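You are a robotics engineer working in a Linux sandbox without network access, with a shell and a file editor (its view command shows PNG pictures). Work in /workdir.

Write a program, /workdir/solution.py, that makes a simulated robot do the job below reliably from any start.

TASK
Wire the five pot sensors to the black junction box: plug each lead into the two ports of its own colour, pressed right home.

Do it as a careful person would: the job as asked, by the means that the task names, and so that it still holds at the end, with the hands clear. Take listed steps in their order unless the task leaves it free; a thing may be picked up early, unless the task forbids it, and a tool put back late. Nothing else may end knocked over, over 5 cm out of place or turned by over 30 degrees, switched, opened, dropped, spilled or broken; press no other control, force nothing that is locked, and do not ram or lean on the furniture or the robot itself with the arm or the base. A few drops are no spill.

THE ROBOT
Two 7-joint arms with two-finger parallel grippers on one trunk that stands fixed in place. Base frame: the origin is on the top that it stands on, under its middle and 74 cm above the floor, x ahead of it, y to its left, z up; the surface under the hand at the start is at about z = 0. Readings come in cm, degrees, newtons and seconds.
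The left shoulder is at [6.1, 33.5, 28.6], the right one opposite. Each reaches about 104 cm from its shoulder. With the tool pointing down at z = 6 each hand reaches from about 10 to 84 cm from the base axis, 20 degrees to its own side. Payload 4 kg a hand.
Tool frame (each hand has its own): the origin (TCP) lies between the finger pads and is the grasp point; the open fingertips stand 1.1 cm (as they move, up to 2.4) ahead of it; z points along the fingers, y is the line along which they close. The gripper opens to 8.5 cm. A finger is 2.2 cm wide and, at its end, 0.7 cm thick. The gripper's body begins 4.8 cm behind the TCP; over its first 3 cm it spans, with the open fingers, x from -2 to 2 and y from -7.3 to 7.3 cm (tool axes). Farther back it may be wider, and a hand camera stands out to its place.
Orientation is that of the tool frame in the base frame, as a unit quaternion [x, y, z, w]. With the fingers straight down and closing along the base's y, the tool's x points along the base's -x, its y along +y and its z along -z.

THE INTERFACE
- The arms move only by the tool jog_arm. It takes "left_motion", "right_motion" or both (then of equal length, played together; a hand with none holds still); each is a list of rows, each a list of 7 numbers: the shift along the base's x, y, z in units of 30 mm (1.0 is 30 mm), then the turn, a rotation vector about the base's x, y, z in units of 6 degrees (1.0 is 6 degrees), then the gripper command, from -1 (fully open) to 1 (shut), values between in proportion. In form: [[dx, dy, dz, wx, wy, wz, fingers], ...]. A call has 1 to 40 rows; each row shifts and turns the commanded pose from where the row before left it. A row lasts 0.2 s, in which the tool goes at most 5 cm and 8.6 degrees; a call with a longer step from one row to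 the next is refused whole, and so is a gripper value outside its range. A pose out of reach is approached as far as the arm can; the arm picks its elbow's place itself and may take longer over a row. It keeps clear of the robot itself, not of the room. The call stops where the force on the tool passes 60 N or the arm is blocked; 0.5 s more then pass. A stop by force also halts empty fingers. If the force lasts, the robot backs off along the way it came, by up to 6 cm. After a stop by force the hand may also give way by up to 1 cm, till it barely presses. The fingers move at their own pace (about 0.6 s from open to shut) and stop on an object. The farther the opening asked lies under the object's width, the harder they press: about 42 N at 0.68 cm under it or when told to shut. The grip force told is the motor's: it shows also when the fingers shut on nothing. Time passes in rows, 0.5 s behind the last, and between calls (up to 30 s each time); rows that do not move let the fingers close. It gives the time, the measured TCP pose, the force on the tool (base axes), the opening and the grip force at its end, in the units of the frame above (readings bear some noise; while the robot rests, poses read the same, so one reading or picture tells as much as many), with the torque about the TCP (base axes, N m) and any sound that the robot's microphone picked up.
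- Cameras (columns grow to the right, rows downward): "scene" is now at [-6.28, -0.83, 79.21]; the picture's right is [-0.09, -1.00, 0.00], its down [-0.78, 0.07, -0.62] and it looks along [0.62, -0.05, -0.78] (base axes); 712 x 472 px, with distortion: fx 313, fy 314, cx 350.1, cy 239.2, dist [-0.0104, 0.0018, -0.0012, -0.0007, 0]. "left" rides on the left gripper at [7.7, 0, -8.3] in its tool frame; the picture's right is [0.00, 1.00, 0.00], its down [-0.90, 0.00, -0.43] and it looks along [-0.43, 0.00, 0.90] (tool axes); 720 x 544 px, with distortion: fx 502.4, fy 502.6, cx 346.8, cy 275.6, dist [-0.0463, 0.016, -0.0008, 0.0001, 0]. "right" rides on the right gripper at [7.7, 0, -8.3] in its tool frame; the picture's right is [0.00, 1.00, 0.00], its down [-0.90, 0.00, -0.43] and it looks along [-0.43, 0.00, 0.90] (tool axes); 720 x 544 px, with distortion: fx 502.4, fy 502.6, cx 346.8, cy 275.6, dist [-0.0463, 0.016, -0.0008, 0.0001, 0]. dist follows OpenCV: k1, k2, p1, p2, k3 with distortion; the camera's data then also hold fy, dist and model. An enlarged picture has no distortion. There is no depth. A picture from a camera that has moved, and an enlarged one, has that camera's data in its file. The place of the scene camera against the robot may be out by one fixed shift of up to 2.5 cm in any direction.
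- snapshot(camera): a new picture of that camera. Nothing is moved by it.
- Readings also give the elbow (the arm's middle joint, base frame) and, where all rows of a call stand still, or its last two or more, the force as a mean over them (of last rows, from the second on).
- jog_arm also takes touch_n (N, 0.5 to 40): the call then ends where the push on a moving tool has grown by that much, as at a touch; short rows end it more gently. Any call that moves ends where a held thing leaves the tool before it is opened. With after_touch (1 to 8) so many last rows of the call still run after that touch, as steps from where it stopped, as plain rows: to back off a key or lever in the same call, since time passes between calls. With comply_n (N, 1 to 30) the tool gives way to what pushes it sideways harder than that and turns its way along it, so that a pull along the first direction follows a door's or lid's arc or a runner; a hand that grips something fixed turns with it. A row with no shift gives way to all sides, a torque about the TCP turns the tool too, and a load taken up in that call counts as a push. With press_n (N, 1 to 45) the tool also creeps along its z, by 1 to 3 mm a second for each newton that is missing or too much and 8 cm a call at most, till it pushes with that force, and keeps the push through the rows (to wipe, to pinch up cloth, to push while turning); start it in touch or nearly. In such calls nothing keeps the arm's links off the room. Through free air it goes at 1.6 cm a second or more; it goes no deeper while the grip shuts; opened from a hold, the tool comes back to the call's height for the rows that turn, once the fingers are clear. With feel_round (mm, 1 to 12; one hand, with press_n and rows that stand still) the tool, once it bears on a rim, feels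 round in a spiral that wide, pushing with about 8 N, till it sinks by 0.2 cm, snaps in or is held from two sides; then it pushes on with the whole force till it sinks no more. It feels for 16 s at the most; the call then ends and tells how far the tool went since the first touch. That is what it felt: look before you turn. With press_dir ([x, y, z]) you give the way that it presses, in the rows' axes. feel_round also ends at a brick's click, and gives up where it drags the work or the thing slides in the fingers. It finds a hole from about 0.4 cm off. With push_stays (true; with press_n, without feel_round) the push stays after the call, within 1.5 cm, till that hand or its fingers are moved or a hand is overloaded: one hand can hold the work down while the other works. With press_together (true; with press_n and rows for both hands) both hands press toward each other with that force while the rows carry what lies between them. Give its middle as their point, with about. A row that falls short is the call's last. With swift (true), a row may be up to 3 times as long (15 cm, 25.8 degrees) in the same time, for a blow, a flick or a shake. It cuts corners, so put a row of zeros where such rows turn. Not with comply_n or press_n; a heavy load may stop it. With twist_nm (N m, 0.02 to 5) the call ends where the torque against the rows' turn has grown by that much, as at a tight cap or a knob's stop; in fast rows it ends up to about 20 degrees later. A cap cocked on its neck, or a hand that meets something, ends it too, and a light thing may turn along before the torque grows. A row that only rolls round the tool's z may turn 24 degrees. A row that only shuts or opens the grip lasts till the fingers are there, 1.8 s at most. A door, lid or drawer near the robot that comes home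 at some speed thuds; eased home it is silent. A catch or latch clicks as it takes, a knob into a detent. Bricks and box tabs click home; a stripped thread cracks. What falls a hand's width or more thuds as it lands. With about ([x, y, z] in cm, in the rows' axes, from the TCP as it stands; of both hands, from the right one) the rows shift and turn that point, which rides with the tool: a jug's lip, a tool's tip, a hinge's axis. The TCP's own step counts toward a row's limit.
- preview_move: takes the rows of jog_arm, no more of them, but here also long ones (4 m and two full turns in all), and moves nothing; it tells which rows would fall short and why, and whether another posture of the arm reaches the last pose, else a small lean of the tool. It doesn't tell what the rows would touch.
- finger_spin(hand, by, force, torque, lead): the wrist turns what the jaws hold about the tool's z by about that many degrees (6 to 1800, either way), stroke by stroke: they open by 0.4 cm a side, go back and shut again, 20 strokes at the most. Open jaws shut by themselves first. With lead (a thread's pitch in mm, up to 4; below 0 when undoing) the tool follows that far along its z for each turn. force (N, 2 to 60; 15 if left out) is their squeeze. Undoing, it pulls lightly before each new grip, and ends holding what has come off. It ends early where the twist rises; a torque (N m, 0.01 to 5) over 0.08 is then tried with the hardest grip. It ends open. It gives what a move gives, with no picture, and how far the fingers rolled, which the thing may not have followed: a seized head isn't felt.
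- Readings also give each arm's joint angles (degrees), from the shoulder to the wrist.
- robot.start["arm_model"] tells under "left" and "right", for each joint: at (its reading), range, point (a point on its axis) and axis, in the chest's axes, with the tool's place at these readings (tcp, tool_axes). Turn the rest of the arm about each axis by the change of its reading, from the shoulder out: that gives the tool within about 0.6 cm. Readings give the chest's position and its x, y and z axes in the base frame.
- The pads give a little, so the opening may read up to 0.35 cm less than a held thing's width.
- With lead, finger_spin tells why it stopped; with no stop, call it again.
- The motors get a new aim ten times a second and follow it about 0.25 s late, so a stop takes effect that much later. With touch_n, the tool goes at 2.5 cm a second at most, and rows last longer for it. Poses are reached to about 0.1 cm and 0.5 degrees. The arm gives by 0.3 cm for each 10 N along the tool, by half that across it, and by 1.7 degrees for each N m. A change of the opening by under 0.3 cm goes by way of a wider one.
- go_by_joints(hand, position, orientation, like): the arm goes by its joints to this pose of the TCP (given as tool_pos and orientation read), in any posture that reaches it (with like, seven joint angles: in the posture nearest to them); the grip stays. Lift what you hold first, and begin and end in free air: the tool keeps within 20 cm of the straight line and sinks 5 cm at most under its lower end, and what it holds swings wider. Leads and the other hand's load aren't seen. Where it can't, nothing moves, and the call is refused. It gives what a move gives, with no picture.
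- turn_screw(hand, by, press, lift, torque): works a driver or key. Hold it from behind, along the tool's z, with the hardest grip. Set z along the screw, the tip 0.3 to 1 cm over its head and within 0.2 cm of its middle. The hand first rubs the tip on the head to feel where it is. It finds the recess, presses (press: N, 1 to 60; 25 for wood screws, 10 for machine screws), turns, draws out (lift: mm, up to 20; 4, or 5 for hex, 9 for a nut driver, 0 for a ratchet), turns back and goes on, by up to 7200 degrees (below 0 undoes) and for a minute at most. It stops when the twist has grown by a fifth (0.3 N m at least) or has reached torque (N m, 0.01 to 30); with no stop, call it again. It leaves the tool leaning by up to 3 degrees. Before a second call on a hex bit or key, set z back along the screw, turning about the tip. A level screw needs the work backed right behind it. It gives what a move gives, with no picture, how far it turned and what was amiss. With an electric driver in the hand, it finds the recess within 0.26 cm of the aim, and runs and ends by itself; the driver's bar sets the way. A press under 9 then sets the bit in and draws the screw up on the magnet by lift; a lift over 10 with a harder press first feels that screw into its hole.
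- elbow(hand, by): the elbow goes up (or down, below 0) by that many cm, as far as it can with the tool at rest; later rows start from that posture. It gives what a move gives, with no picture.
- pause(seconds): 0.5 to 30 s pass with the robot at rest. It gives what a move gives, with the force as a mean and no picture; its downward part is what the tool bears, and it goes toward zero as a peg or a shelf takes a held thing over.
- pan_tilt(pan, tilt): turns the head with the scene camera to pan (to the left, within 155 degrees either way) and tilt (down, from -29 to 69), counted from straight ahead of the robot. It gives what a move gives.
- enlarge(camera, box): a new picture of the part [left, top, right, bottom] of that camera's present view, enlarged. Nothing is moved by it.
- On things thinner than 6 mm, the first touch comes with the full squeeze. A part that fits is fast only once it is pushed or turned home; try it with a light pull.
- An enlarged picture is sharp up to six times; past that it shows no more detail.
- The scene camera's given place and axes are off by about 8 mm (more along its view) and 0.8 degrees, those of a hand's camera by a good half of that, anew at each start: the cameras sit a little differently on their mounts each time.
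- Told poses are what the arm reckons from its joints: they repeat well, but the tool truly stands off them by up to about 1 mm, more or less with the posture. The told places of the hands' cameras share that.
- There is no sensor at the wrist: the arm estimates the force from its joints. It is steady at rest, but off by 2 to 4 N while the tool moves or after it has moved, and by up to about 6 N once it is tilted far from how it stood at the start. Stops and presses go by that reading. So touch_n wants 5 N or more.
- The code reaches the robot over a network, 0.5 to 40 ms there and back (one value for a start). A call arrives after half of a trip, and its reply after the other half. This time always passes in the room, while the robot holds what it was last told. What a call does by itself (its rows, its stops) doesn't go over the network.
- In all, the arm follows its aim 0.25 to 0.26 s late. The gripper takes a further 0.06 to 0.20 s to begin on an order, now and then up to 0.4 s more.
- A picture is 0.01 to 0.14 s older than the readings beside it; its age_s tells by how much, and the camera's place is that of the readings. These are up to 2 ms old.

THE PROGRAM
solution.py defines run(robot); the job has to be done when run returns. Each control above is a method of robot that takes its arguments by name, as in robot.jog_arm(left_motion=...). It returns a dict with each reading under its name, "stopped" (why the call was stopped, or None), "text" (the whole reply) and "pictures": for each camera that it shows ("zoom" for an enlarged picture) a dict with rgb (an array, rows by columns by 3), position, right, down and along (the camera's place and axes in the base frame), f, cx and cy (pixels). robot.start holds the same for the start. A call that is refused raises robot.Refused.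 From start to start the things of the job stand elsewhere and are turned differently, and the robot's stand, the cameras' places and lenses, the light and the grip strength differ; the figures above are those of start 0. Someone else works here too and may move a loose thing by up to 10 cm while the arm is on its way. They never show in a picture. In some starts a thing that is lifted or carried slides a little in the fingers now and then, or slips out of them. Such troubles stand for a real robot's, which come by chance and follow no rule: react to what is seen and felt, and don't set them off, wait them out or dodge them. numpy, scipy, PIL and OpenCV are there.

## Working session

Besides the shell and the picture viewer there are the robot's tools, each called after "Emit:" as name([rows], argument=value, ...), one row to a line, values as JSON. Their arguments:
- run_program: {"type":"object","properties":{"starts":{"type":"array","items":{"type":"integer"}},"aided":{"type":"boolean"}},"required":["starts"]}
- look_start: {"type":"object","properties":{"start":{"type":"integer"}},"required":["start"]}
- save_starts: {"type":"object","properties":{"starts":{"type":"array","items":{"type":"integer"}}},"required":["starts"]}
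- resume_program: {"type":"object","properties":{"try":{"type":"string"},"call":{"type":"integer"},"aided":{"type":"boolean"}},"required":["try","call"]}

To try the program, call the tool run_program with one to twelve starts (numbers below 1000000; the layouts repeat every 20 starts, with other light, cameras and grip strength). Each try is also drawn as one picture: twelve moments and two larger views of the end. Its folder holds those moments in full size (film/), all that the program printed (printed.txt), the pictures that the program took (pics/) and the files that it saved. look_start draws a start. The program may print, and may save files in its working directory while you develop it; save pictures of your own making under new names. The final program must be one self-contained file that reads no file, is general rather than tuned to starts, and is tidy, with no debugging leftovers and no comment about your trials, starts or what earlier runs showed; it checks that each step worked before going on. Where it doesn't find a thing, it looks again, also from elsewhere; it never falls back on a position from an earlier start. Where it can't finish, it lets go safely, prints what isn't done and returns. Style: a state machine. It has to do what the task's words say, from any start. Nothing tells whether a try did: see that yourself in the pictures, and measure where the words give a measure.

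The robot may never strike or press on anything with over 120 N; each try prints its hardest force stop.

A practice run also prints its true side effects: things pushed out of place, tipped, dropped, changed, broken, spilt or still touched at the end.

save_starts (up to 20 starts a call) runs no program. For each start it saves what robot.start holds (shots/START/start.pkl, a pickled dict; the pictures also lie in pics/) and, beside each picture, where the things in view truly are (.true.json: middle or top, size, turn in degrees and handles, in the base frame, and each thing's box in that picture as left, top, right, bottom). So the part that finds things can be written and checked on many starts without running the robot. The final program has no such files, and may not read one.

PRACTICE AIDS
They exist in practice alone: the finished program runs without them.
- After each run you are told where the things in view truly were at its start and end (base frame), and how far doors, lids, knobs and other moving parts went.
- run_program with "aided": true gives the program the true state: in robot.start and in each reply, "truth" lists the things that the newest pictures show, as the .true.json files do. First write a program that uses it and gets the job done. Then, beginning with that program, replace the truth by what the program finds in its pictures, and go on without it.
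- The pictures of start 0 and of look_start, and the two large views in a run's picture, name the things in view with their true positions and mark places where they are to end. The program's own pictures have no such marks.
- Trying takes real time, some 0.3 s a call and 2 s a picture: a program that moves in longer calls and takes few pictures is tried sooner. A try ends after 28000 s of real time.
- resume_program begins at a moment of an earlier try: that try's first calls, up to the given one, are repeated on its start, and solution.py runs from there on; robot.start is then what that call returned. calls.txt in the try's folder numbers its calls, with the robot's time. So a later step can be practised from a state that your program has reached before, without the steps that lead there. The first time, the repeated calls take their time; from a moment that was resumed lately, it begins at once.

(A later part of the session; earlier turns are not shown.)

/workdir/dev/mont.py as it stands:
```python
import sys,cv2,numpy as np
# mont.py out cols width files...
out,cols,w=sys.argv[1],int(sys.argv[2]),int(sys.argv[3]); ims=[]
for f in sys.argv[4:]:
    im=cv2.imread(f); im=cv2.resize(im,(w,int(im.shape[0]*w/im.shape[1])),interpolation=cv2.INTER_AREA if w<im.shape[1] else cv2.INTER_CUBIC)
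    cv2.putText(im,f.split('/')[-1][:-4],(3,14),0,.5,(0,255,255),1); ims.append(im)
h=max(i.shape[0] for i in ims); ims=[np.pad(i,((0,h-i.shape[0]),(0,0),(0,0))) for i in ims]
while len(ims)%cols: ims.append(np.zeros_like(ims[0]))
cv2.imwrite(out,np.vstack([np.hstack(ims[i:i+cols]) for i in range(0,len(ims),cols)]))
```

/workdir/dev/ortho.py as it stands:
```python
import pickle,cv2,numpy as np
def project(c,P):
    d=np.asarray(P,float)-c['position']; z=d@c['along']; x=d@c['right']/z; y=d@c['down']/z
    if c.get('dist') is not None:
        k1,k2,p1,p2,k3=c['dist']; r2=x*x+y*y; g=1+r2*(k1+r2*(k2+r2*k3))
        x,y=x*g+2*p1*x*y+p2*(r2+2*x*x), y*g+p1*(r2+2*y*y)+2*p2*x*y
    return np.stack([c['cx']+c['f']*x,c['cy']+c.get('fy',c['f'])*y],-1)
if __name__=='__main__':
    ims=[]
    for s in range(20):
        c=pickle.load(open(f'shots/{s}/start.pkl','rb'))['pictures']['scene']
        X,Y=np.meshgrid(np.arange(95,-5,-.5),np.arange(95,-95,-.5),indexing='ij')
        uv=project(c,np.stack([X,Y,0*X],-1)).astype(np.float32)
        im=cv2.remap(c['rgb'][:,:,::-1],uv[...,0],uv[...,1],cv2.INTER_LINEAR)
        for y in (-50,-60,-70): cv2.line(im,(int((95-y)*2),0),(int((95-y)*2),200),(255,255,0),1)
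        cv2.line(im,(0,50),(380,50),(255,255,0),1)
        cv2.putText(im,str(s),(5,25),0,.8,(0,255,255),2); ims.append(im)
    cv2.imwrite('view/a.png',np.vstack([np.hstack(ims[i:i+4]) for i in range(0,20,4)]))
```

View /workdir/view/a.png

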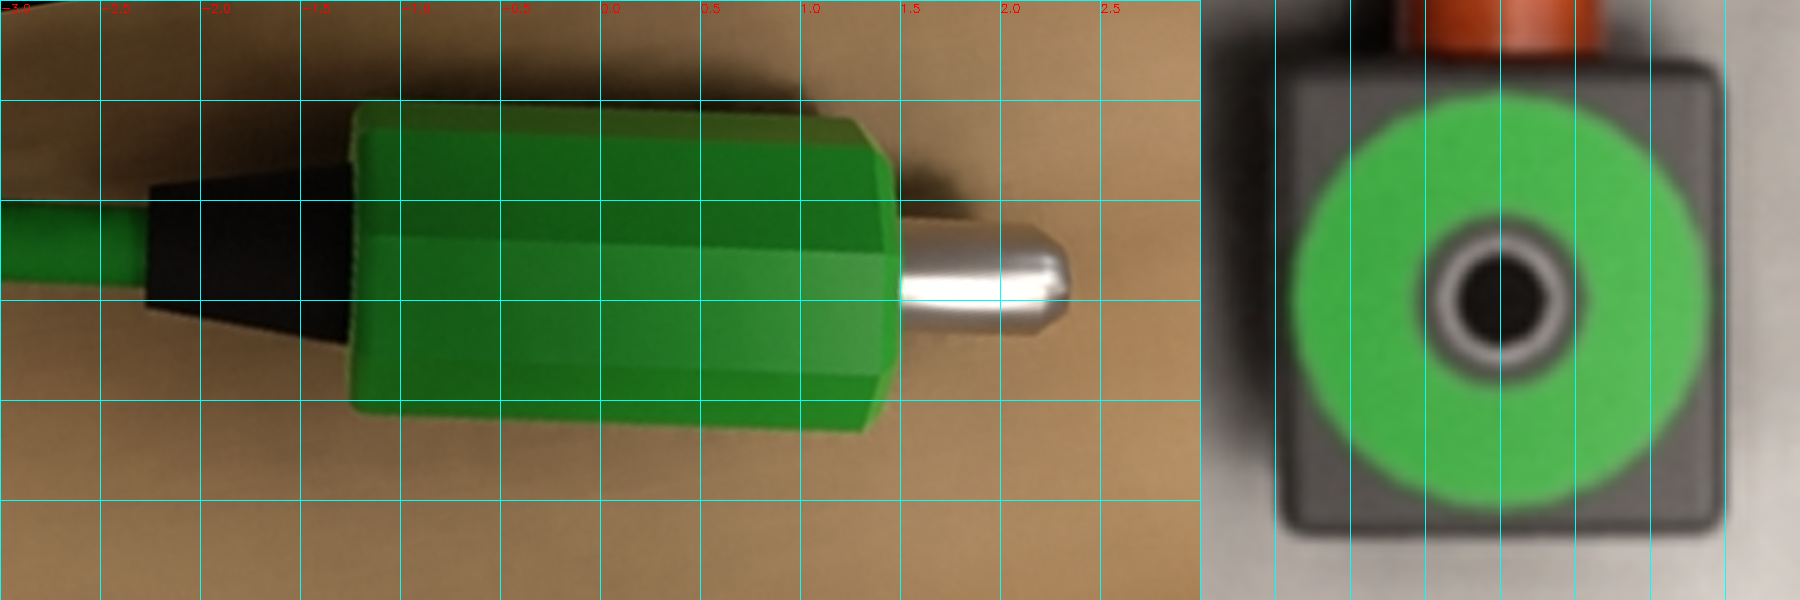

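```bash
cd /workdir
mkdir -p src; cat > src/a_base.py <<'E'
import cv2
import numpy as np
from scipy import ndimage
from scipy.optimize import least_squares
from scipy.spatial.transform import Rotation

HANDS = ("left", "right")
UP = np.array([0.0, 0.0, 1.0])


# --------------------------------------------------------------------------- geometry

def unit(v):
    v = np.asarray(v, float)
    return v / np.linalg.norm(v, axis=-1, keepdims=True)


def turn(rotvec):
    return cv2.Rodrigues(np.asarray(rotvec, float))[0]


def rotvec(matrix):
    return Rotation.from_matrix(matrix).as_rotvec()


def heading(degrees):
    a = np.radians(degrees)
    return np.array([np.cos(a), np.sin(a), 0.0])


def bearing(v):
    return float(np.degrees(np.arctan2(v[1], v[0])))


def wrapped(degrees):
    return (degrees + 180.0) % 360.0 - 180.0


def angle_between(a, b):
    return float(np.degrees(np.arccos(np.clip(unit(a) @ unit(b), -1, 1))))


def slant(azimuth, tilt):
    """Tool axes: fingers `tilt` degrees off the vertical toward `azimuth`, camera underneath."""
    h, t = heading(azimuth), np.radians(tilt)
    z = h * np.sin(t) - UP * np.cos(t)
    x = -h * np.cos(t) - UP * np.sin(t)
    return np.column_stack([x, np.cross(z, x), z])


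def blend(a, b, s):
    """The pose a share s of the way from pose a to pose b; a pose is (position, axes)."""
    return a[0] + s * (b[0] - a[0]), turn(s * rotvec(b[1] @ a[1].T)) @ a[1]
E
cat > src/b_kin.py <<'E'


# --------------------------------------------------------------------------- arm model

class Kinematics:
    """One arm's joints: where they put the tool, and which postures reach a pose."""

    def __init__(self, start, hand):
        model = start["arm_model"][hand]
        chest = np.array(start["chest position"])
        self.zero = np.radians(model["at"])
        self.low, self.high = np.radians(model["range"]).T
        self.points = np.array(model["point"]) + chest
        self.axes = unit(model["axis"])
        self.tcp = np.array(model["tcp"]) + chest
        self.tool = Rotation.from_matrix(np.array(model["tool_axes"]).T).as_matrix()

    def chain(self, q):
        """Tool position, tool axes, joint points and joint axes at the angles q."""
        R, t, points, axes = np.eye(3), np.zeros(3), [], []
        for point, axis, angle in zip(self.points, self.axes, q - self.zero):
            points.append(R @ point + t)
            axes.append(R @ axis)
            R = R @ turn(axis * angle)
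            t = points[-1] - R @ point
        return R @ self.tcp + t, R @ self.tool, np.array(points), np.array(axes)

    def _error(self, q, pose):
        p, R, points, axes = self.chain(q)
        error = np.r_[(pose[0] - p) / 100, cv2.Rodrigues(pose[1] @ R.T)[0].ravel()]
        return error, np.vstack([np.cross(axes, p - points).T / 100, axes.T]), points, axes

    def step_to(self, q, pose):
        """The posture after the least joint motion to a nearby pose, as jog_arm moves."""
        for _ in range(6):
            error, J, _, _ = self._error(q, pose)
            if np.linalg.norm(error) < 1e-3:
                return q
            q = q + J.T @ np.linalg.solve(J @ J.T + 1e-5 * np.eye(6), error)
        return None

    def margin(self, q):
        """Degrees left to the nearest joint limit."""
        return float(np.degrees(np.minimum(q - self.low, self.high - q).min()))

    def posture(self, pose, swivel=0.0):
        """Joint angles for a pose with the elbow up, or swung to the left by `swivel` degrees."""
        shoulder = self.points[1]
        upper, fore = np.linalg.norm(self.points[3] - shoulder), np.linalg.norm(self.points[5] - self.points[3])
        wrist = pose[0] - pose[1][:, 2] * np.linalg.norm(self.tcp - self.points[5])
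        span = np.linalg.norm(wrist - shoulder)
        if not abs(upper - fore) + 5 < span < upper + fore - 0.5:
            return None
        line = (wrist - shoulder) / span
        along = (upper ** 2 - fore ** 2 + span ** 2) / (2 * span)
        out = turn(-line * np.radians(swivel)) @ unit(UP - line * line[2])
        elbow = shoulder + along * line + np.sqrt(upper ** 2 - along ** 2) * out
        side = np.cross(line, out)
        q = np.radians([0.0, 30.0, 0.0, 90.0, 0.0, 60.0, 0.0])
        q[0] = np.radians(bearing(line)) * np.sign(self.axes[0][2])
        _, R, _, axes = self.chain(q)
        q[6] += rotvec(pose[1] @ R.T) @ axes[6]
        for _ in range(60):
            error, J, points, axes = self._error(q, pose)
            error = np.r_[error, side @ (elbow - points[3]) / 100]
            if np.linalg.norm(error) < 1e-4:
                q = (q + np.pi) % (2 * np.pi) - np.pi
                return q if self.margin(q) > 0 else None
            J = np.vstack([J, np.r_[np.cross(axes[:3], points[3] - points[:3]) @ side / 100, np.zeros(4)]])
            dq = np.linalg.solve(J.T @ J + 1e-5 * np.eye(7), J.T @ error)
            q = q + dq * min(1.0, 0.4 / np.abs(dq).max())
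        return None
E
cat > src/c_rig.py <<'E'


# --------------------------------------------------------------------------- moving

def grip_for(width):
    return float(np.clip(1 - 2 * width / 8.5, -1, 1))


class Rig:
    """The robot with its latest readings."""

    def __init__(self, robot):
        self.robot = robot
        self.reading = robot.start
        self.arm = {h: Kinematics(robot.start, h) for h in HANDS}
        self.grip = {h: 1.0 if robot.start[h + "_finger_force"] > 5 else grip_for(self.width(h)) for h in HANDS}

    def call(self, control, **arguments):
        reply = getattr(self.robot, control)(**arguments)
        if "left_tool_pos" in reply:
            self.reading = reply
        return reply

    def pose(self, hand):
        return (np.array(self.reading[hand + "_tool_pos"], float),
                Rotation.from_quat(self.reading[hand + "_orientation"]).as_matrix())

    def joints(self, hand):
        return np.radians(self.reading[hand + "_joint angles"])

    def width(self, hand):
        return self.reading[hand + "_width"]

    def force(self, hand):
        return np.array(self.reading[hand + "_wrist_force"], float)

    def _sampled(self, ways, speed, spin):
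        """Each hand's way through its poses, cut into rows of equal number that start and end gently."""
        legs = {}
        for hand, poses in ways.items():
            poses = [self.pose(hand)] + list(poses)
            lengths = [max(np.linalg.norm(b[0] - a[0]) / speed,
                           np.degrees(np.linalg.norm(rotvec(b[1] @ a[1].T))) / spin, 1e-6)
                       for a, b in zip(poses, poses[1:])]
            legs[hand] = poses, lengths
        count = max(len(lengths) for _, lengths in legs.values())
        seconds = np.max([np.pad(lengths, (0, count - len(lengths))) for _, lengths in legs.values()], axis=0)
        marks = np.r_[0, np.cumsum(seconds)]
        rows = int(np.ceil(marks[-1] / 0.2 * 1.3))
        pace = np.minimum(1, np.minimum(np.arange(rows) + 0.5, rows - 0.5 - np.arange(rows)) / max(0.22 * rows, 0.5))
        places = np.interp(np.cumsum(pace) / pace.sum() * marks[-1], marks, np.arange(count + 1))
        sampled = {}
        for hand, (poses, _) in legs.items():
            poses = poses + [poses[-1]] * (count + 2 - len(poses))
            sampled[hand] = [poses[0]] + [blend(poses[int(s)], poses[int(s) + 1], s % 1) for s in places]
        return sampled

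    def move(self, ways, speed=22.0, spin=40.0, **options):
        """Take each hand through its poses; returns why it was stopped, or None."""
        rows = {}
        for hand, poses in self._sampled(ways, speed, spin).items():
            rows[hand] = [[*map(float, (b[0] - a[0]) / 3), *map(float, np.degrees(rotvec(b[1] @ a[1].T)) / 6),
                           self.grip[hand]] for a, b in zip(poses, poses[1:])]
        for first in range(0, len(next(iter(rows.values()))), 40):
            reply = self.call("jog_arm", **{h + "_motion": r[first:first + 40] for h, r in rows.items()}, **options)
            if reply["stopped"]:
                return reply["stopped"]
        return None

    def shift(self, hand, by, **options):
        p, R = self.pose(hand)
        return self.move({hand: [(p + by, R)]}, **options)

    def stay(self, hand, rows=1, **options):
        return self.call("jog_arm", **{hand + "_motion": [[0.0] * 6 + [self.grip[hand]]] * rows}, **options)

    def set_fingers(self, hand, width):
        self.grip[hand] = grip_for(width)
        self.stay(hand)

    def go_by_joints(self, hand, pose, q):
        return self.call("go_by_joints", hand=hand, position=[float(v) for v in pose[0]],
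                         orientation=[float(v) for v in Rotation.from_matrix(pose[1]).as_quat()],
                         like=[float(v) for v in np.degrees(q)])["stopped"]
E
cat > dev/dbg.py <<'E'


import pickle, time
np.set_printoptions(precision=2, suppress=True, linewidth=170)
LOG=[]
_call=Rig.call
def _logged(self,control,**k):
    t=time.time(); r=_call(self,control,**k); LOG.append((control,k,r))
    s=f"#{len(LOG)} {control} {time.time()-t:.1f}s"
    if 'left_tool_pos' in r:
        s+=f" t={r['time']}"
        for h in HANDS:
            if h+'_motion' in k or k.get('hand')==h:
                s+=f" {h[0].upper()}{r[h+'_tool_pos']} F{r[h+'_wrist_force']} w{r[h+'_width']}/{r[h+'_finger_force']} J{[round(v) for v in r[h+'_joint angles']]}"
        extra=[l for l in r['text'].split('\n') if not l.startswith(('time','left_','right_','chest','head pan','left joints','right joints','stops so'))]
        if extra: s+=' !! '+' | '.join(extra)
    print(s); return r
Rig.call=_logged
def dump(robot):
    for _,_,r in LOG:
        for p in r.get('pictures',{}).values():
            if 'rgb' in p: p['png']=cv2.imencode('.png',p['rgb'][:,:,::-1])[1].tobytes(); del p['rgb']
    pickle.dump((robot.start,LOG),open('log.pkl','wb'))
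def truth(name):
    for _,_,r in LOG[::-1]:
        if r.get('truth'): return [t for t in r['truth'] if t['name']==name]
E
cat > dev/t1.py <<'E'
import sys; exec(open('src/a_base.py').read()+open('src/b_kin.py').read())
import pickle,time
np.set_printoptions(precision=0, suppress=True, linewidth=170)
st=pickle.load(open('shots/4/start.pkl','rb')); K={h:Kinematics(st,h) for h in HANDS}
for h,p,az,t in [('right',[39,-20,3],90,0),('right',[60,-40,3],180,0),('right',[33,-7,45],-90,0),('right',[33,-7,45],90,0),('right',[33,-12,14],-90,-35),('left',[33,0,10],-90,35),('left',[33,8,41],-90,0),('left',[33,8,41],-90,-10),('left',[33,38,41],-90,0),('left',[33,38,41],-130,0),('right',[33,30,10],45,35),('right',[30,27,41],45,0),('right',[33,-3,41],30,0),('left',[59,3,7],-90,35),('right',[50,13,7],0,35),('right',[50,0,7],0,35),('right',[44,-16,7],0,35)]:
    for sw in (0,):
        t0=time.time(); q=K[h].posture((np.array(p,float),slant(az,t)),sw)
        print(h,p,az,t,sw,None if q is None else (np.degrees(q),K[h].chain(q)[2][3]),round(time.time()-t0,3))
E
python3 dev/t1.py
```

```text
right [39, -20, 3] 90 0 0 (array([  22.,   35.,    2.,  124.,   -2.,   22., -109.]), array([ 28., -24.,  63.])) 0.003
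right [60, -40, 3] 180 0 0 (array([-7., 49.,  1., 85., -1., 46.,  9.]), array([ 38., -37.,  56.])) 0.002
right [33, -7, 45] -90 0 0 (array([ 46.,   9.,   3.,  70.,  -0., 101.,  47.]), array([ 11., -29.,  70.])) 0.002
right [33, -7, 45] 90 0 0 (array([  46.,    9.,    3.,   70.,   -0.,  101., -133.]), array([ 11., -29.,  70.])) 0.002
right [33, -12, 14] -90 -35 0 (array([  8.,  20.,   2., 136., -65.,  40., 141.]), array([ 20., -32.,  68.])) 0.002
left [33, 0, 10] -90 35 0 (array([ 31.,  30.,   2., 132., -90.,  31., -34.]), array([24., 23., 65.])) 0.003
left [33, 8, 41] -90 0 0 (array([  45.,    7.,    3.,   80.,   -0.,   93., -132.]), array([10., 30., 70.])) 0.002
left [33, 8, 41] -90 -10 0 (array([  50.,   13.,    3.,   74.,    6.,  101., -137.]), array([12., 26., 70.])) 0.002
left [33, 38, 41] -90 0 0 (array([ -9.,  -5.,   1.,  93.,   0.,  93., -79.]), array([ 2., 33., 70.])) 0.002
left [33, 38, 41] -130 0 0 (array([ -9.,  -5.,   1.,  93.,   0.,  93., -39.]), array([ 2., 33., 70.])) 0.002
right [33, 30, 10] 45 35 0 (array([ 75.,  46.,   2.,  89.,  49.,  20., 108.]), array([14., -4., 58.])) 0.002
right [30, 27, 41] 45 0 0 None 0.0
right [33, -3, 41] 30 0 0 (array([ 50.,  12.,   2.,  74.,  -1.,  94., 163.]), array([ 12., -27.,  70.])) 0.002
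left [59, 3, 7] -90 35 0 (array([ 14.,  51.,   1.,  85., -51.,  48., -66.]), array([38., 26., 55.])) 0.002
right [50, 13, 7] 0 35 0 (array([61., 50.,  2., 89., 55., 36., 76.]), array([22., -5., 56.])) 0.002
right [50, 0, 7] 0 35 0 (array([ 52.,  41.,   1., 111.,  82.,  26.,  53.]), array([ 23., -11.,  60.])) 0.002
right [44, -16, 7] 0 35 0 (array([ 41.,  34.,   2., 141., 135.,  30.,   6.]), array([ 24., -18.,  64.])) 0.004
```

```bash
cd /workdir; cat > dev/e1.py <<'E'

SEAT=np.array([0.62,0,1.88])
def zoom(g,cam,p,half):
    c=LOG_LAST[cam] if cam=='scene' else None
    if c is None:
        q,R=g.pose(cam); c=dict(position=q+R@[7.7,0,-8.3],right=R@[0,1,0],down=R@[-.9,0,-.43],along=R@[-.43,0,.9],f=502.4,cx=346.8,cy=275.6)
    d=np.array(p)-c['position']; u=c['cx']+c['f']*d@c['right']/(d@c['along']); v=c['cy']+c['f']*d@c['down']/(d@c['along'])
    h=half*c['f']/(d@c['along'])
    return g.call('enlarge',camera=cam,box=[max(0,u-h*1.3),max(0,v-h),u+h*1.3,v+h])
LOG_LAST={}
def joint_to(g,h,p,R,sw=0):
    pose=(np.array(p,float),R); return g.go_by_joints(h,pose,g.arm[h].posture(pose,sw))
def low(col): return min(truth(col+' plug'),key=lambda t:t['centre'][2])
def receive(g,h,col,az):
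    R=slant(az,35)
    for i in range(3):
        zoom(g,'scene',[35,5,18],28); print(truth(col+' plug'))
        if i<2: g.call('pause',seconds=.6)
    C=np.array(low(col)['centre']); p=C-R@SEAT
    for off in (R@[0,5,-8],R@[0,-5,-8],R@[0,0,-5]):
        g.move({h:[(p+off,R)]}); g.call('snapshot',camera=h); zoom(g,h,C,4); print(low(col))
    C=np.array(low(col)['centre']); p=C-R@SEAT
    g.move({h:[(p,R)]},speed=6); zoom(g,h,C,3); print(low(col))
    g.set_fingers(h,0); zoom(g,h,C,3); print(low(col))
def run(robot):
    g=Rig(robot); LOG_LAST['scene']=robot.start['pictures']['scene']
    try:
        joint_to(g,'right',[43.3,-21.2,14],slant(80,0)); g.set_fingers('right',3.2)
        g.move({'right':[(np.array([43.3,-21.2,2.6]),slant(80,0))]}); g.set_fingers('right',0)
        g.move({'right':[(np.array([40,-22,44]),slant(140,0)),(np.array([32,-9,45]),slant(250,0))]})
        g.set_fingers('left',4)
        joint_to(g,'left',[33,16,18],slant(-90,35))
        receive(g,'left','green',-90)
        g.move({'left':[(np.array([32,12,25]),slant(-90,20)),(np.array([32,12,41]),slant(-90,0))],'right':[(np.array([32,-11,30]),slant(270,-15)),(np.array([32,0,13]),slant(270,-30))]})
        zoom(g,'scene',[35,5,22],28)
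        g.set_fingers('right',4)
        g.move({'right':[(np.array([32,-10,22]),slant(270,-20))]})
        zoom(g,'scene',[35,5,22],28)
        g.move({'left':[(np.array([36,37,41]),slant(-115,0))]})
        joint_to(g,'right',[26,18,18],slant(45,35))
        receive(g,'right','green',45)
        zoom(g,'scene',[35,25,22],28)
        g.move({'left':[(np.array([45,32,28]),slant(-100,25)),(np.array([55,18,18]),slant(-90,35))],'right':[(np.array([33,15,20]),slant(25,35)),(np.array([38,4,18]),slant(0,35))]})
        zoom(g,'scene',[50,10,15],25)
        g.call('snapshot',camera='left'); g.call('snapshot',camera='right')
    finally:
        dump(robot)
E
cat src/a_base.py src/b_kin.py src/c_rig.py dev/dbg.py dev/e1.py > solution.py
```

```text
(no output)
```

Emit:
run_program(starts=[4], aided=true)

```text
start 4: the program ran to its end; ended at 74 s after 55 calls; force stops 0; side effects: green lead sensor is still touched; picture: runs/005_start4/film.png
truly, at the start (base frame, cm): red lead middle [49.0, 42.4, 0.3]; red plug middle [38.0, 41.3, 0.7], turned 88.0 degrees; red plug middle [38.2, 45.3, 0.7], turned 88.0 degrees; yellow lead middle [66.7, -29.7, 0.3]; yellow plug middle [56.3, -33.7, 0.7], turned 102.0 degrees; yellow plug middle [55.6, -29.8, 0.7], turned 102.0 degrees; green lead middle [39.2, -31.5, 0.3]; green plug middle [39.4, -20.4, 0.7], turned -10.0 degrees; green plug middle [43.3, -21.2, 0.7], turned -10.0 degrees; blue lead middle [70.9, -49.5, 0.3]; blue plug middle [60.0, -48.0, 0.7], turned 74.0 degrees; blue plug middle [61.2, -44.2, 0.7], turned 74.0 degrees; white lead middle [51.9, 62.7, 0.3]; white plug middle [41.9, 57.9, 0.7], turned 107.0 degrees; white plug middle [40.9, 61.8, 0.7], turned 107.0 degrees; sensor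 bar middle [52.5, 12.8, 2.7], turned 91.0 degrees
truly, at the end (base frame, cm): red lead middle [49.0, 42.4, 0.3]; red plug middle [38.0, 41.3, 0.7], turned 88.0 degrees; red plug middle [38.2, 45.3, 0.7], turned 88.0 degrees; yellow lead middle [66.7, -29.7, 0.3]; yellow plug middle [56.3, -33.7, 0.7], turned 102.0 degrees; yellow plug middle [55.6, -29.8, 0.7], turned 102.0 degrees; green lead middle [45.9, 9.4, 10.4]; green plug middle [38.3, 4.0, 16.1], turned 95.0 degrees; green plug middle [39.5, 7.6, 1.2], turned 159.0 degrees; blue lead middle [70.9, -49.5, 0.3]; white lead middle [51.9, 62.7, 0.3]; sensor bar middle [52.5, 12.8, 2.7], turned 91.0 degrees
': -178.0, 'tilt': 90, 'foot_top_z': [0.0, 1.4]}, {'name': 'green plug', 'centre': [35.4, 3.7, 0.9], 'size': [1.4, 1.4, 4.6], 'yaw': 75.0, 'tilt': 82, 'foot_top_z': [-0.2, 2.1]}]
#36 pause 1.2s t=59.9
#37 enlarge 1.2s
[{'name': 'green plug', 'centre': [33.5, 0.4, 0.7], 'size': [1.4, 1.4, 4.6], 'yaw': -178.0, 'tilt': 90, 'foot_top_z': [0.0, 1.4]}, {'name': 'green plug', 'centre': [35.4, 3.7, 0.9], 'size': [1.4, 1.4, 4.6], 'yaw': 75.0, 'tilt': 82, 'foot_top_z': [-0.2, 2.1]}]
#38 jog_arm 3.7s t=62.8 R[26.3, 1.25, 9.62] F[1.1, 0.5, 1.2] w3.95/0.1 J[48, 31, -30, 145, 130, 38, 28] !! right hand out of reach, approached as far as the arm can: row 6 (row 6: joint 4 at its end (1 is at the shoulder); short by 1.1 cm and 0.0 degrees)
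#39 snapshot 2.4s
#40 enlarge 1.0s
{'name': 'green plug', 'centre': [33.5, 0.4, 0.7], 'size': [1.4, 1.4, 4.6], 'yaw': -178.0, 'tilt': 90, 'foot_top_z': [0.0, 1.4]}
#41 jog_arm 3.8s t=66.3 R[27.71, -0.01, 9.64] F[1.1, 0.9, 0.3] w3.95/0.0 J[18, 67, -86, 145, 111, 86, 58] !! right hand out of reach, approached as far as the arm can: row 2 (row 2: joint 4 at its end (1 is at the shoulder); short by 3.5 cm and 0.0 degrees)
#42 snapshot 1.4s
#43 enlarge 1.0s
{'name': 'green plug', 'centre': [33.5, 0.4, 0.7], 'size': [1.4, 1.4, 4.6], 'yaw': -178.0, 'tilt': 90, 'foot_top_z': [0.0, 1.4]}
#44 jog_arm 0.9s t=67.1 R[28.67, -0.38, 8.97] F[1.7, 0.4, 0.9] w3.95/0.1 J[16, 69, -86, 145, 112, 87, 60] !! right hand out of reach, approached as far as the arm can: row 1 (row 1: joint 4 at its end (1 is at the shoulder); short by 1.3 cm and 0.0 degrees)
#45 snapshot 1.3s
#46 enlarge 0.9s
{'name': 'green plug', 'centre': [33.5, 0.4, 0.7], 'size': [1.4, 1.4, 4.6], 'yaw': -178.0, 'tilt': 90, 'foot_top_z': [0.0, 1.4]}
#47 jog_arm 2.6s t=69.6 R[33.04, 0.02, 2.55] F[-0.1, 1.4, 0.9] w3.95/0.0 J[9, 80, -75, 142, 129, 84, 68]
#48 enlarge 1.6s
{'name': 'green plug', 'centre': [33.5, 0.4, 0.7], 'size': [1.4, 1.4, 4.6], 'yaw': -178.0, 'tilt': 90, 'foot_top_z': [0.0, 1.4]}
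#49 jog_arm 2.6s t=70.8 R[33.06, 0.0, 2.6] F[1.0, 0.9, 2.4] w1.4/34.1 J[9, 80, -75, 142, 129, 84, 68]
#50 enlarge 1.3s
{'name': 'green plug', 'centre': [33.3, 0.3, 0.7], 'size': [1.4, 1.4, 4.6], 'yaw': 150.0, 'tilt': 91, 'foot_top_z': [0.0, 1.5]}
#51 enlarge 1.1s
#52 jog_arm 8.8s t=74.0 L[55.02, 17.94, 18.01] F[2.0, -0.9, 1.1] w0.0/27.0 J[12, 37, 25, 94, -53, 70, -54] R[37.99, 3.99, 17.98] F[0.7, -0.3, -0.2] w1.4/34.0 J[23, 58, -83, 110, 88, 96, 50]
#53 enlarge 1.3s
#54 snapshot 1.4s
#55 snapshot 1.3s
```

```bash
cd /workdir/runs/005_start4; sed -E "s/'name': 'green plug', //g; s/'size': \[1.4, 1.4, 4.6\], //g; s/, 'foot_top_z': \[[^]]*\]//g" printed.txt | head -48 | cut -c1-230; cd pics; python3 /workdir/dev/mont.py /workdir/view/a.png 5 380 $(ls *.png | grep -v 000_ | sed -n '1p;3,13p')
```

```text
#1 go_by_joints 13.5s t=13.5 R[43.33, -21.23, 14.02] F[1.1, -0.4, 1.0] w8.53/0.0 J[19, 24, 3, 111, -2, 45, -116]
#2 jog_arm 2.2s t=14.7 R[43.31, -21.23, 14.01] F[1.1, -0.4, 0.9] w3.15/0.1 J[19, 24, 3, 111, -2, 45, -116]
#3 jog_arm 1.5s t=16.0 R[43.31, -21.22, 2.58] F[1.1, 0.3, 0.4] w3.15/0.1 J[19, 38, 2, 117, -3, 26, -114]
#4 jog_arm 1.8s t=17.2 R[43.31, -21.22, 2.6] F[1.1, 0.4, 0.0] w1.4/33.9 J[19, 37, 2, 118, -3, 25, -114]
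#5 jog_arm 18.0s t=23.9 R[32.0, -8.91, 45.05] F[1.6, -1.3, -0.1] w1.4/34.1 J[21, 7, -26, 73, 3, 100, 24]
#6 jog_arm 3.5s t=25.0 L[43.45, 15.05, 28.74] F[-0.2, 0.1, -1.4] w3.95/0.2 J[-3, 20, -40, 90, 13, 74, 141]
#7 go_by_joints 24.6s t=35.3 L[32.97, 16.0, 18.01] F[3.0, -1.7, 2.1] w3.95/0.1 J[0, 13, 2, 133, -51, 48, -47]
#8 enlarge 1.9s
[{'centre': [35.2, 0.0, 8.0], 'yaw': -116.0, 'tilt': 3}, {'centre': [32.0, -8.9, 43.2], 'yaw': 155.0, 'tilt': 90}]
#9 pause 2.7s t=36.5
#10 enlarge 1.2s
[{'centre': [36.0, -2.7, 7.8], 'yaw': -118.0, 'tilt': 2}, {'centre': [32.0, -8.9, 43.2], 'yaw': 155.0, 'tilt': 90}]
#11 pause 2.6s t=37.6
#12 enlarge 1.2s
[{'centre': [35.2, -6.1, 7.8], 'yaw': -120.0, 'tilt': 7}, {'centre': [32.0, -8.9, 43.2], 'yaw': 155.0, 'tilt': 90}]
#13 jog_arm 4.7s t=39.6 L[40.26, -0.97, 16.24] F[1.1, 1.2, 2.3] w3.95/0.1 J[22, 26, -5, 116, -56, 35, -70]
#14 snapshot 1.4s
#15 enlarge 1.1s
{'centre': [35.0, -0.7, 8.0], 'yaw': -116.0, 'tilt': 2}
#16 jog_arm 2.9s t=40.8 L[30.2, -0.88, 16.21] F[0.0, -0.8, -0.5] w3.95/0.1 J[23, 19, -13, 131, -70, 26, -61]
#17 snapshot 1.9s
#18 enlarge 1.1s
{'centre': [36.5, -1.7, 8.0], 'yaw': -118.0, 'tilt': 3}
#19 jog_arm 2.8s t=42.0 L[35.18, -2.69, 13.76] F[1.3, 0.9, -0.4] w3.95/0.2 J[23, 27, -12, 124, -68, 26, -60]
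#20 snapshot 1.4s
#21 enlarge 1.0s
{'centre': [38.6, -4.8, 8.2], 'yaw': -119.0, 'tilt': 8}
#22 jog_arm 4.7s t=43.9 L[38.62, -4.21, 10.18] F[-0.7, -0.7, 1.2] w3.95/0.1 J[22, 35, -12, 118, -71, 24, -55]
#23 enlarge 1.2s
{'centre': [42.1, -6.5, 9.0], 'yaw': -127.0, 'tilt': 15}
#24 jog_arm 2.5s t=44.9 L[38.6, -4.21, 10.17] F[-0.8, -0.7, 0.6] w0.0/26.6 J[22, 35, -12, 118, -71, 24, -55]
#25 enlarge 1.2s
{'centre': [40.0, -6.6, 8.5], 'yaw': -126.0, 'tilt': 12}
#26 jog_arm 8.7s t=48.1 L[32.01, 12.01, 40.99] F[0.9, -1.4, -0.7] w0.0/27.3 J[38, 3, 0, 85, 0, 92, -129] R[31.98, -0.09, 12.98] F[1.6, -0.7, -0.7] w1.35/33.4 J[8, 27, -34, 128, -38, 14, 89]
#27 enlarge 1.8s
#28 jog_arm 2.3s t=49.1 R[32.0, -0.06, 12.99] F[1.7, -0.6, 0.1] w3.95/0.0 J[8, 27, -34, 128, -38, 14, 89] !! heard: thud
#29 jog_arm 2.5s t=50.6 R[32.0, -9.95, 22.07] F[1.5, 0.8, 0.7] w3.95/0.1 J[5, 6, -22, 122, -23, 45, 79]
#30 enlarge 1.2s
#31 jog_arm 2.5s t=52.8 L[35.97, 37.1, 40.99] F[0.1, -0.8, 0.7] w0.0/27.0 J[16, -2, 23, 90, 1, 93, -58]
#32 go_by_joints 5.4s t=57.5 R[25.97, 18.03, 17.98] F[2.9, 1.4, 1.0] w3.95/0.0 J[78, 25, -1, 112, 58, 22, 96]
#33 enlarge 1.8s
[{'centre': [33.5, 0.4, 0.7], 'yaw': -178.0, 'tilt': 90}, {'centre': [35.4, 3.7, 0.9], 'yaw': 75.0, 'tilt': 82}]
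#34 pause 1.3s t=58.7
#35 enlarge 1.2s
[{'centre': [33.5, 0.4, 0.7], 'yaw': -178.0, 'tilt': 90}, {'centre': [35.4, 3.7, 0.9], 'yaw': 75.0, 'tilt': 82}]
#36 pause 1.2s t=59.9
#37 enlarge 1.2s
[{'centre': [33.5, 0.4, 0.7], 'yaw': -178.0, 'tilt': 90}, {'centre': [35.4, 3.7, 0.9], 'yaw': 75.0, 'tilt': 82}]
```

View /workdir/view/a.png

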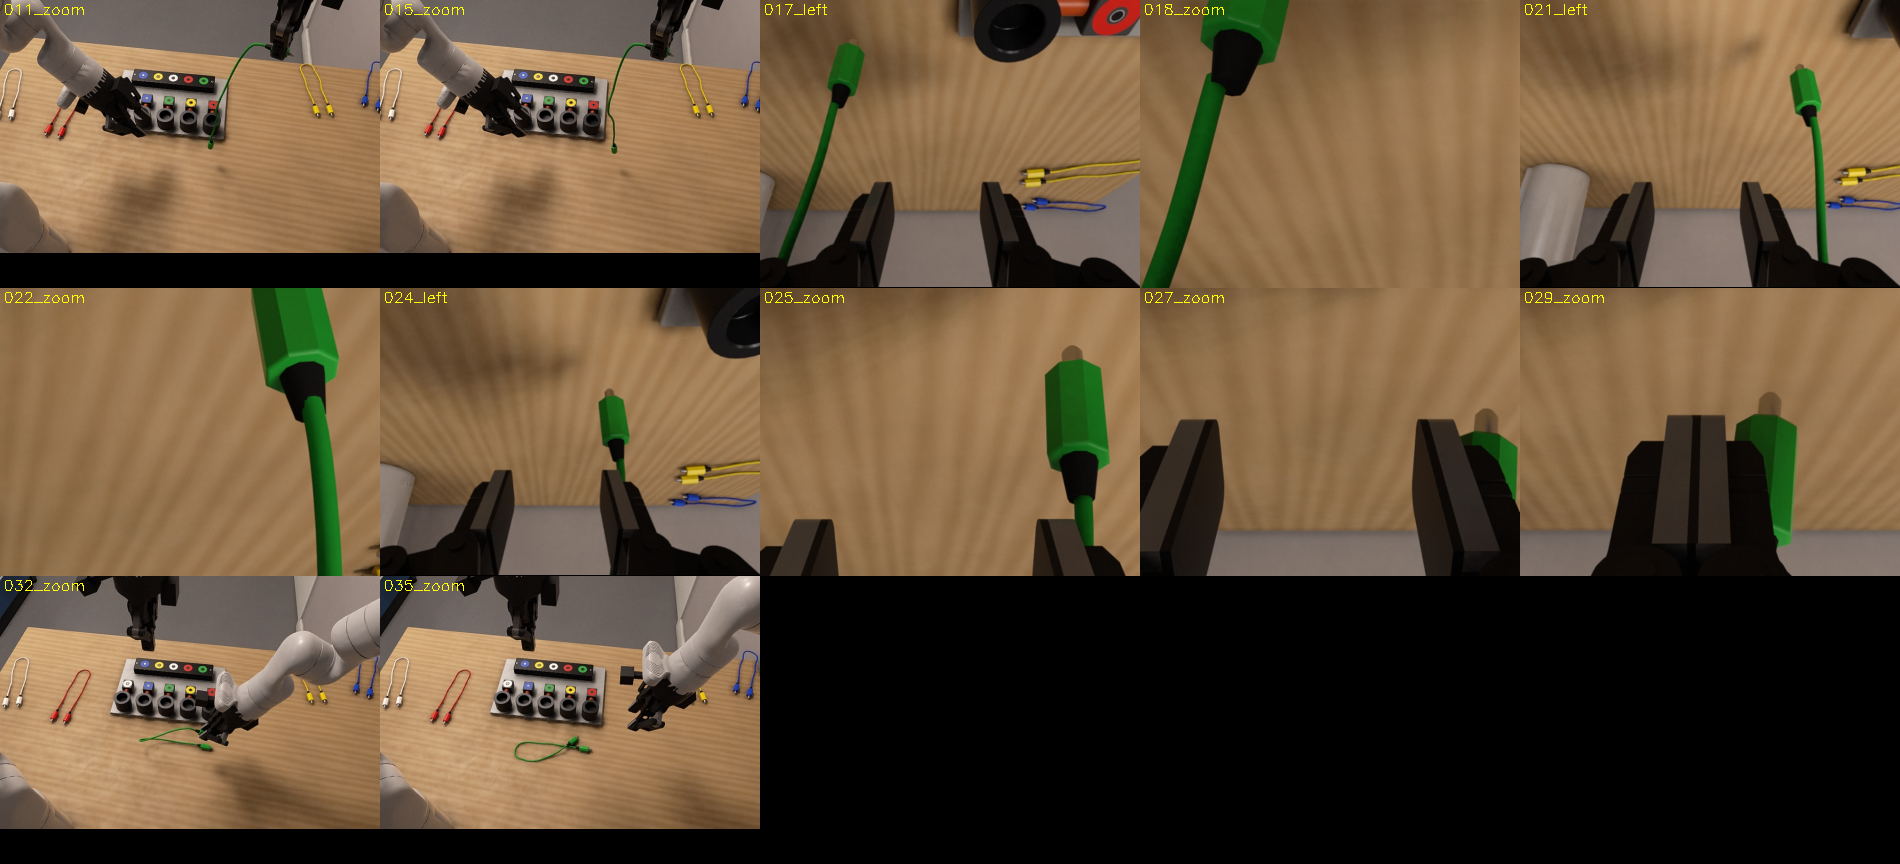

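```bash
cd /workdir
python3 - <<'E'
s=open('dev/e1.py').read()
a=s.index('def receive'); s=s[:a]+'''
def brief(col): return [(t['centre'],t['yaw'],t['tilt']) for t in truth(col+' plug')]
def receive(g,h,col,az):
    R=slant(az,35); o='left' if h=='right' else 'right'
    g.call('pause',seconds=.5); print(brief(col))
    z=low(col)['centre'][2]
    g.shift(o,UP*(2.6-z)); print(brief(col))
    g.shift(o,-UP*.9,speed=.6); print(brief(col))
    g.call('pause',seconds=.5); print(brief(col))
    C=np.array(low(col)['centre']); p=C-R@SEAT
    for off in (R@[0,5,-8],R@[0,-5,-8],R@[0,0,-5]):
        g.move({h:[(p+off,R)]}); g.call('snapshot',camera=h); zoom(g,h,C,4); print(brief(col))
    C=np.array(low(col)['centre']); p=C-R@SEAT
    g.move({h:[(p,R)]},speed=6); zoom(g,h,C,3); print(brief(col))
    g.set_fingers(h,0); zoom(g,h,C,3); print(brief(col))
def W(p,az,t): return (np.array(p,float),slant(az,t))
def run(robot):
    g=Rig(robot); LOG_LAST['scene']=robot.start['pictures']['scene']
    try:
        g.grip['right']=grip_for(3.2); g.grip['left']=grip_for(4)
        g.call('jog_arm',right_motion=[[0,0,0,0,0,-4,g.grip['right']]]*11,left_motion=[[0,0,0,0,0,4,g.grip['left']]]*11)
        g.call('elbow',hand='right',by=10)
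        g.move({'right':[W([43.3,-21.2,10],80,0),W([43.3,-21.2,2.6],80,0)],'left':[W([33,18,18],-90,35)]}); g.set_fingers('right',0)
        g.move({'right':[W([40,-22,44],140,0),W([32,-9,43],250,0)]})
        zoom(g,'scene',[35,5,18],28)
        receive(g,'left','green',-90)
        g.move({'left':[W([32,10,20],-90,20),W([32,14,24],-90,0)],'right':[W([32,-14,24],270,-5),W([32,-3,2.7],270,0)]})
        zoom(g,'scene',[35,5,15],28)
        g.set_fingers('right',3.2)
        g.move({'right':[W([32,-12,16],270,0)]})
        zoom(g,'scene',[35,5,15],28); print(brief('green'))
        g.move({'left':[W([33,20,38],-90,0),W([36,37,40],-115,0)],'right':[W([30,-3,20],330,10),W([26,18,16],45,35)]})
        g.set_fingers('right',4)
        zoom(g,'scene',[35,25,22],28)
        receive(g,'right','green',45)
        zoom(g,'scene',[35,25,22],28)
        g.move({'left':[W([45,32,28],-100,25),W([55,18,18],-90,35)],'right':[W([33,15,20],25,35),W([38,4,18],0,35)]})
        zoom(g,'scene',[50,10,15],25)
        g.call('snapshot',camera='left'); g.call('snapshot',camera='right')
    finally:
        dump(robot)
'''
open('dev/e1.py','w').write(s)
E
cat src/a_base.py src/b_kin.py src/c_rig.py dev/dbg.py dev/e1.py > solution.py
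```

```text
(no output)
```

Emit:
run_program(starts=[4], aided=true)

```text
start 4: the program ran to its end; ended at 58 s after 53 calls; force stops 0; side effects: green lead sensor is still touched; green lead box is still touched; picture: runs/006_start4/film.png
truly, at the start (base frame, cm): red lead middle [49.0, 42.4, 0.3]; red plug middle [38.0, 41.3, 0.7], turned 88.0 degrees; red plug middle [38.2, 45.3, 0.7], turned 88.0 degrees; yellow lead middle [66.7, -29.7, 0.3]; yellow plug middle [56.3, -33.7, 0.7], turned 102.0 degrees; yellow plug middle [55.6, -29.8, 0.7], turned 102.0 degrees; green lead middle [39.2, -31.5, 0.3]; green plug middle [39.4, -20.4, 0.7], turned -10.0 degrees; green plug middle [43.3, -21.2, 0.7], turned -10.0 degrees; blue lead middle [70.9, -49.5, 0.3]; blue plug middle [60.0, -48.0, 0.7], turned 74.0 degrees; blue plug middle [61.2, -44.2, 0.7], turned 74.0 degrees; white lead middle [51.9, 62.7, 0.3]; white plug middle [41.9, 57.9, 0.7], turned 107.0 degrees; white plug middle [40.9, 61.8, 0.7], turned 107.0 degrees; sensor bar middle [52.5, 12.8, 2.7], turned 91.0 degrees
truly, at the end (base frame, cm): red lead middle [49.0, 42.4, 0.3]; red plug middle [38.0, 41.3, 0.7], turned 88.0 degrees; red plug middle [38.2, 45.3, 0.7], turned 88.0 degrees; yellow lead middle [66.7, -29.7, 0.3]; yellow plug middle [55.6, -29.8, 0.7], turned 102.0 degrees; green lead middle [43.7, 13.5, 21.3]; green plug middle [55.0, 17.4, 16.0], turned -117.0 degrees; green plug middle [38.5, 4.0, 16.1], turned 16.0 degrees; blue lead middle [70.9, -49.5, 0.3]; white lead middle [51.9, 62.7, 0.3]; white plug middle [41.9, 57.9, 0.7], turned 107.0 degrees; white plug middle [40.9, 61.8, 0.7], turned 107.0 degrees; sensor bar middle [52.5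, 12.8, 2.7], turned 91.0 degrees
32, 99, 114, -33, 74, -82] R[31.95, -3.01, 2.61] F[1.4, -0.8, 2.5] w1.35/33.8 J[56, 38, 9, 117, -13, 26, 54]
#25 enlarge 1.3s
#26 jog_arm 2.3s t=34.1 R[31.97, -3.02, 2.63] F[0.9, -0.8, 2.4] w3.15/0.0 J[55, 38, 9, 116, -13, 27, 54]
#27 jog_arm 4.9s t=35.7 R[32.02, -12.09, 16.06] F[1.1, 0.0, -1.5] w3.15/0.0 J[52, 15, 16, 120, -6, 45, 58]
#28 enlarge 1.3s
[([32.0, 14.6, 22.1], -122.0, 32), ([31.4, -3.8, 1.3], 50.0, 59)]
#29 jog_arm 12.7s t=40.9 L[35.98, 37.03, 39.97] F[1.2, -1.0, -0.7] w1.48/33.3 J[111, 6, 128, 92, -4, 91, -48] R[25.94, 18.11, 15.92] F[1.4, 1.3, 1.7] w3.15/0.1 J[84, 28, 6, 114, 62, 18, 90]
#30 jog_arm 3.1s t=41.9 R[25.93, 18.1, 15.92] F[1.9, 1.5, 1.7] w3.95/0.0 J[84, 28, 7, 114, 63, 17, 89]
#31 enlarge 1.3s
#32 pause 2.5s t=43.0
[([36.3, 37.7, 38.1], -146.0, 33), ([33.2, 33.2, 6.8], 60.0, 7)]
#33 jog_arm 2.1s t=43.9 L[35.98, 37.04, 35.77] F[0.3, -0.3, 0.5] w1.48/33.5 J[109, 6, 126, 100, -4, 83, -48]
[([36.3, 37.7, 33.9], -146.0, 33), ([33.6, 33.3, 2.3], 61.0, 6)]
#34 jog_arm 5.7s t=46.4 L[35.99, 37.03, 34.85] F[2.3, -0.6, 1.5] w1.48/33.8 J[109, 5, 126, 101, -4, 82, -48]
[([36.3, 37.7, 32.9], -146.0, 33), ([33.1, 33.1, 2.2], 61.0, 11)]
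#35 pause 1.9s t=47.5
[([36.3, 37.7, 32.9], -146.0, 33), ([33.1, 33.1, 2.2], 61.0, 11)]
#36 jog_arm 2.1s t=49.0 R[25.97, 32.96, 10.65] F[2.8, 1.4, 1.0] w3.95/0.0 J[80, 47, -4, 85, 54, 29, 100]
#37 snapshot 1.8s
#38 enlarge 1.0s
[([36.3, 37.7, 32.9], -146.0, 33), ([33.1, 33.1, 2.2], 61.0, 11)]
#39 jog_arm 1.8s t=50.4 R[32.91, 25.88, 10.67] F[0.6, 1.7, 1.9] w3.95/0.2 J[74, 42, 2, 98, 58, 16, 99]
#40 snapshot 1.3s
#41 enlarge 0.9s
[([36.3, 37.6, 32.9], -147.0, 33), ([33.1, 33.1, 2.2], 61.0, 11)]
#42 jog_arm 1.3s t=51.4 R[30.73, 30.76, 8.14] F[1.1, 1.8, 2.0] w3.95/0.1 J[77, 48, 0, 89, 57, 21, 98]
#43 snapshot 1.3s
#44 enlarge 1.1s
[([36.3, 37.7, 32.9], -146.0, 33), ([33.1, 33.1, 2.2], 61.0, 11)]
#45 jog_arm 2.6s t=53.3 R[32.68, 32.67, 4.15] F[1.2, 1.0, 2.7] w3.95/0.0 J[76, 54, 1, 84, 58, 19, 98]
#46 enlarge 1.2s
[([36.3, 37.7, 32.9], -147.0, 33), ([33.1, 33.1, 2.2], 61.0, 11)]
#47 jog_arm 2.0s t=54.5 R[32.68, 32.67, 4.17] F[0.9, 1.1, 2.9] w1.48/33.9 J[76, 54, 1, 84, 58, 19, 98]
#48 enlarge 1.2s
[([36.3, 37.7, 32.9], -147.0, 33), ([33.1, 33.1, 2.2], 61.0, 10)]
#49 enlarge 1.0s
#50 jog_arm 8.2s t=57.7 L[54.99, 17.92, 17.98] F[1.9, -0.5, 0.7] w1.48/33.6 J[145, -44, 132, 94, -5, 50, -90] R[37.99, 3.94, 17.97] F[1.9, 1.8, 0.8] w1.48/34.0 J[76, 26, 11, 112, 47, 38, 76]
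#51 enlarge 1.7s
#52 snapshot 1.2s
#53 snapshot 1.2s
```

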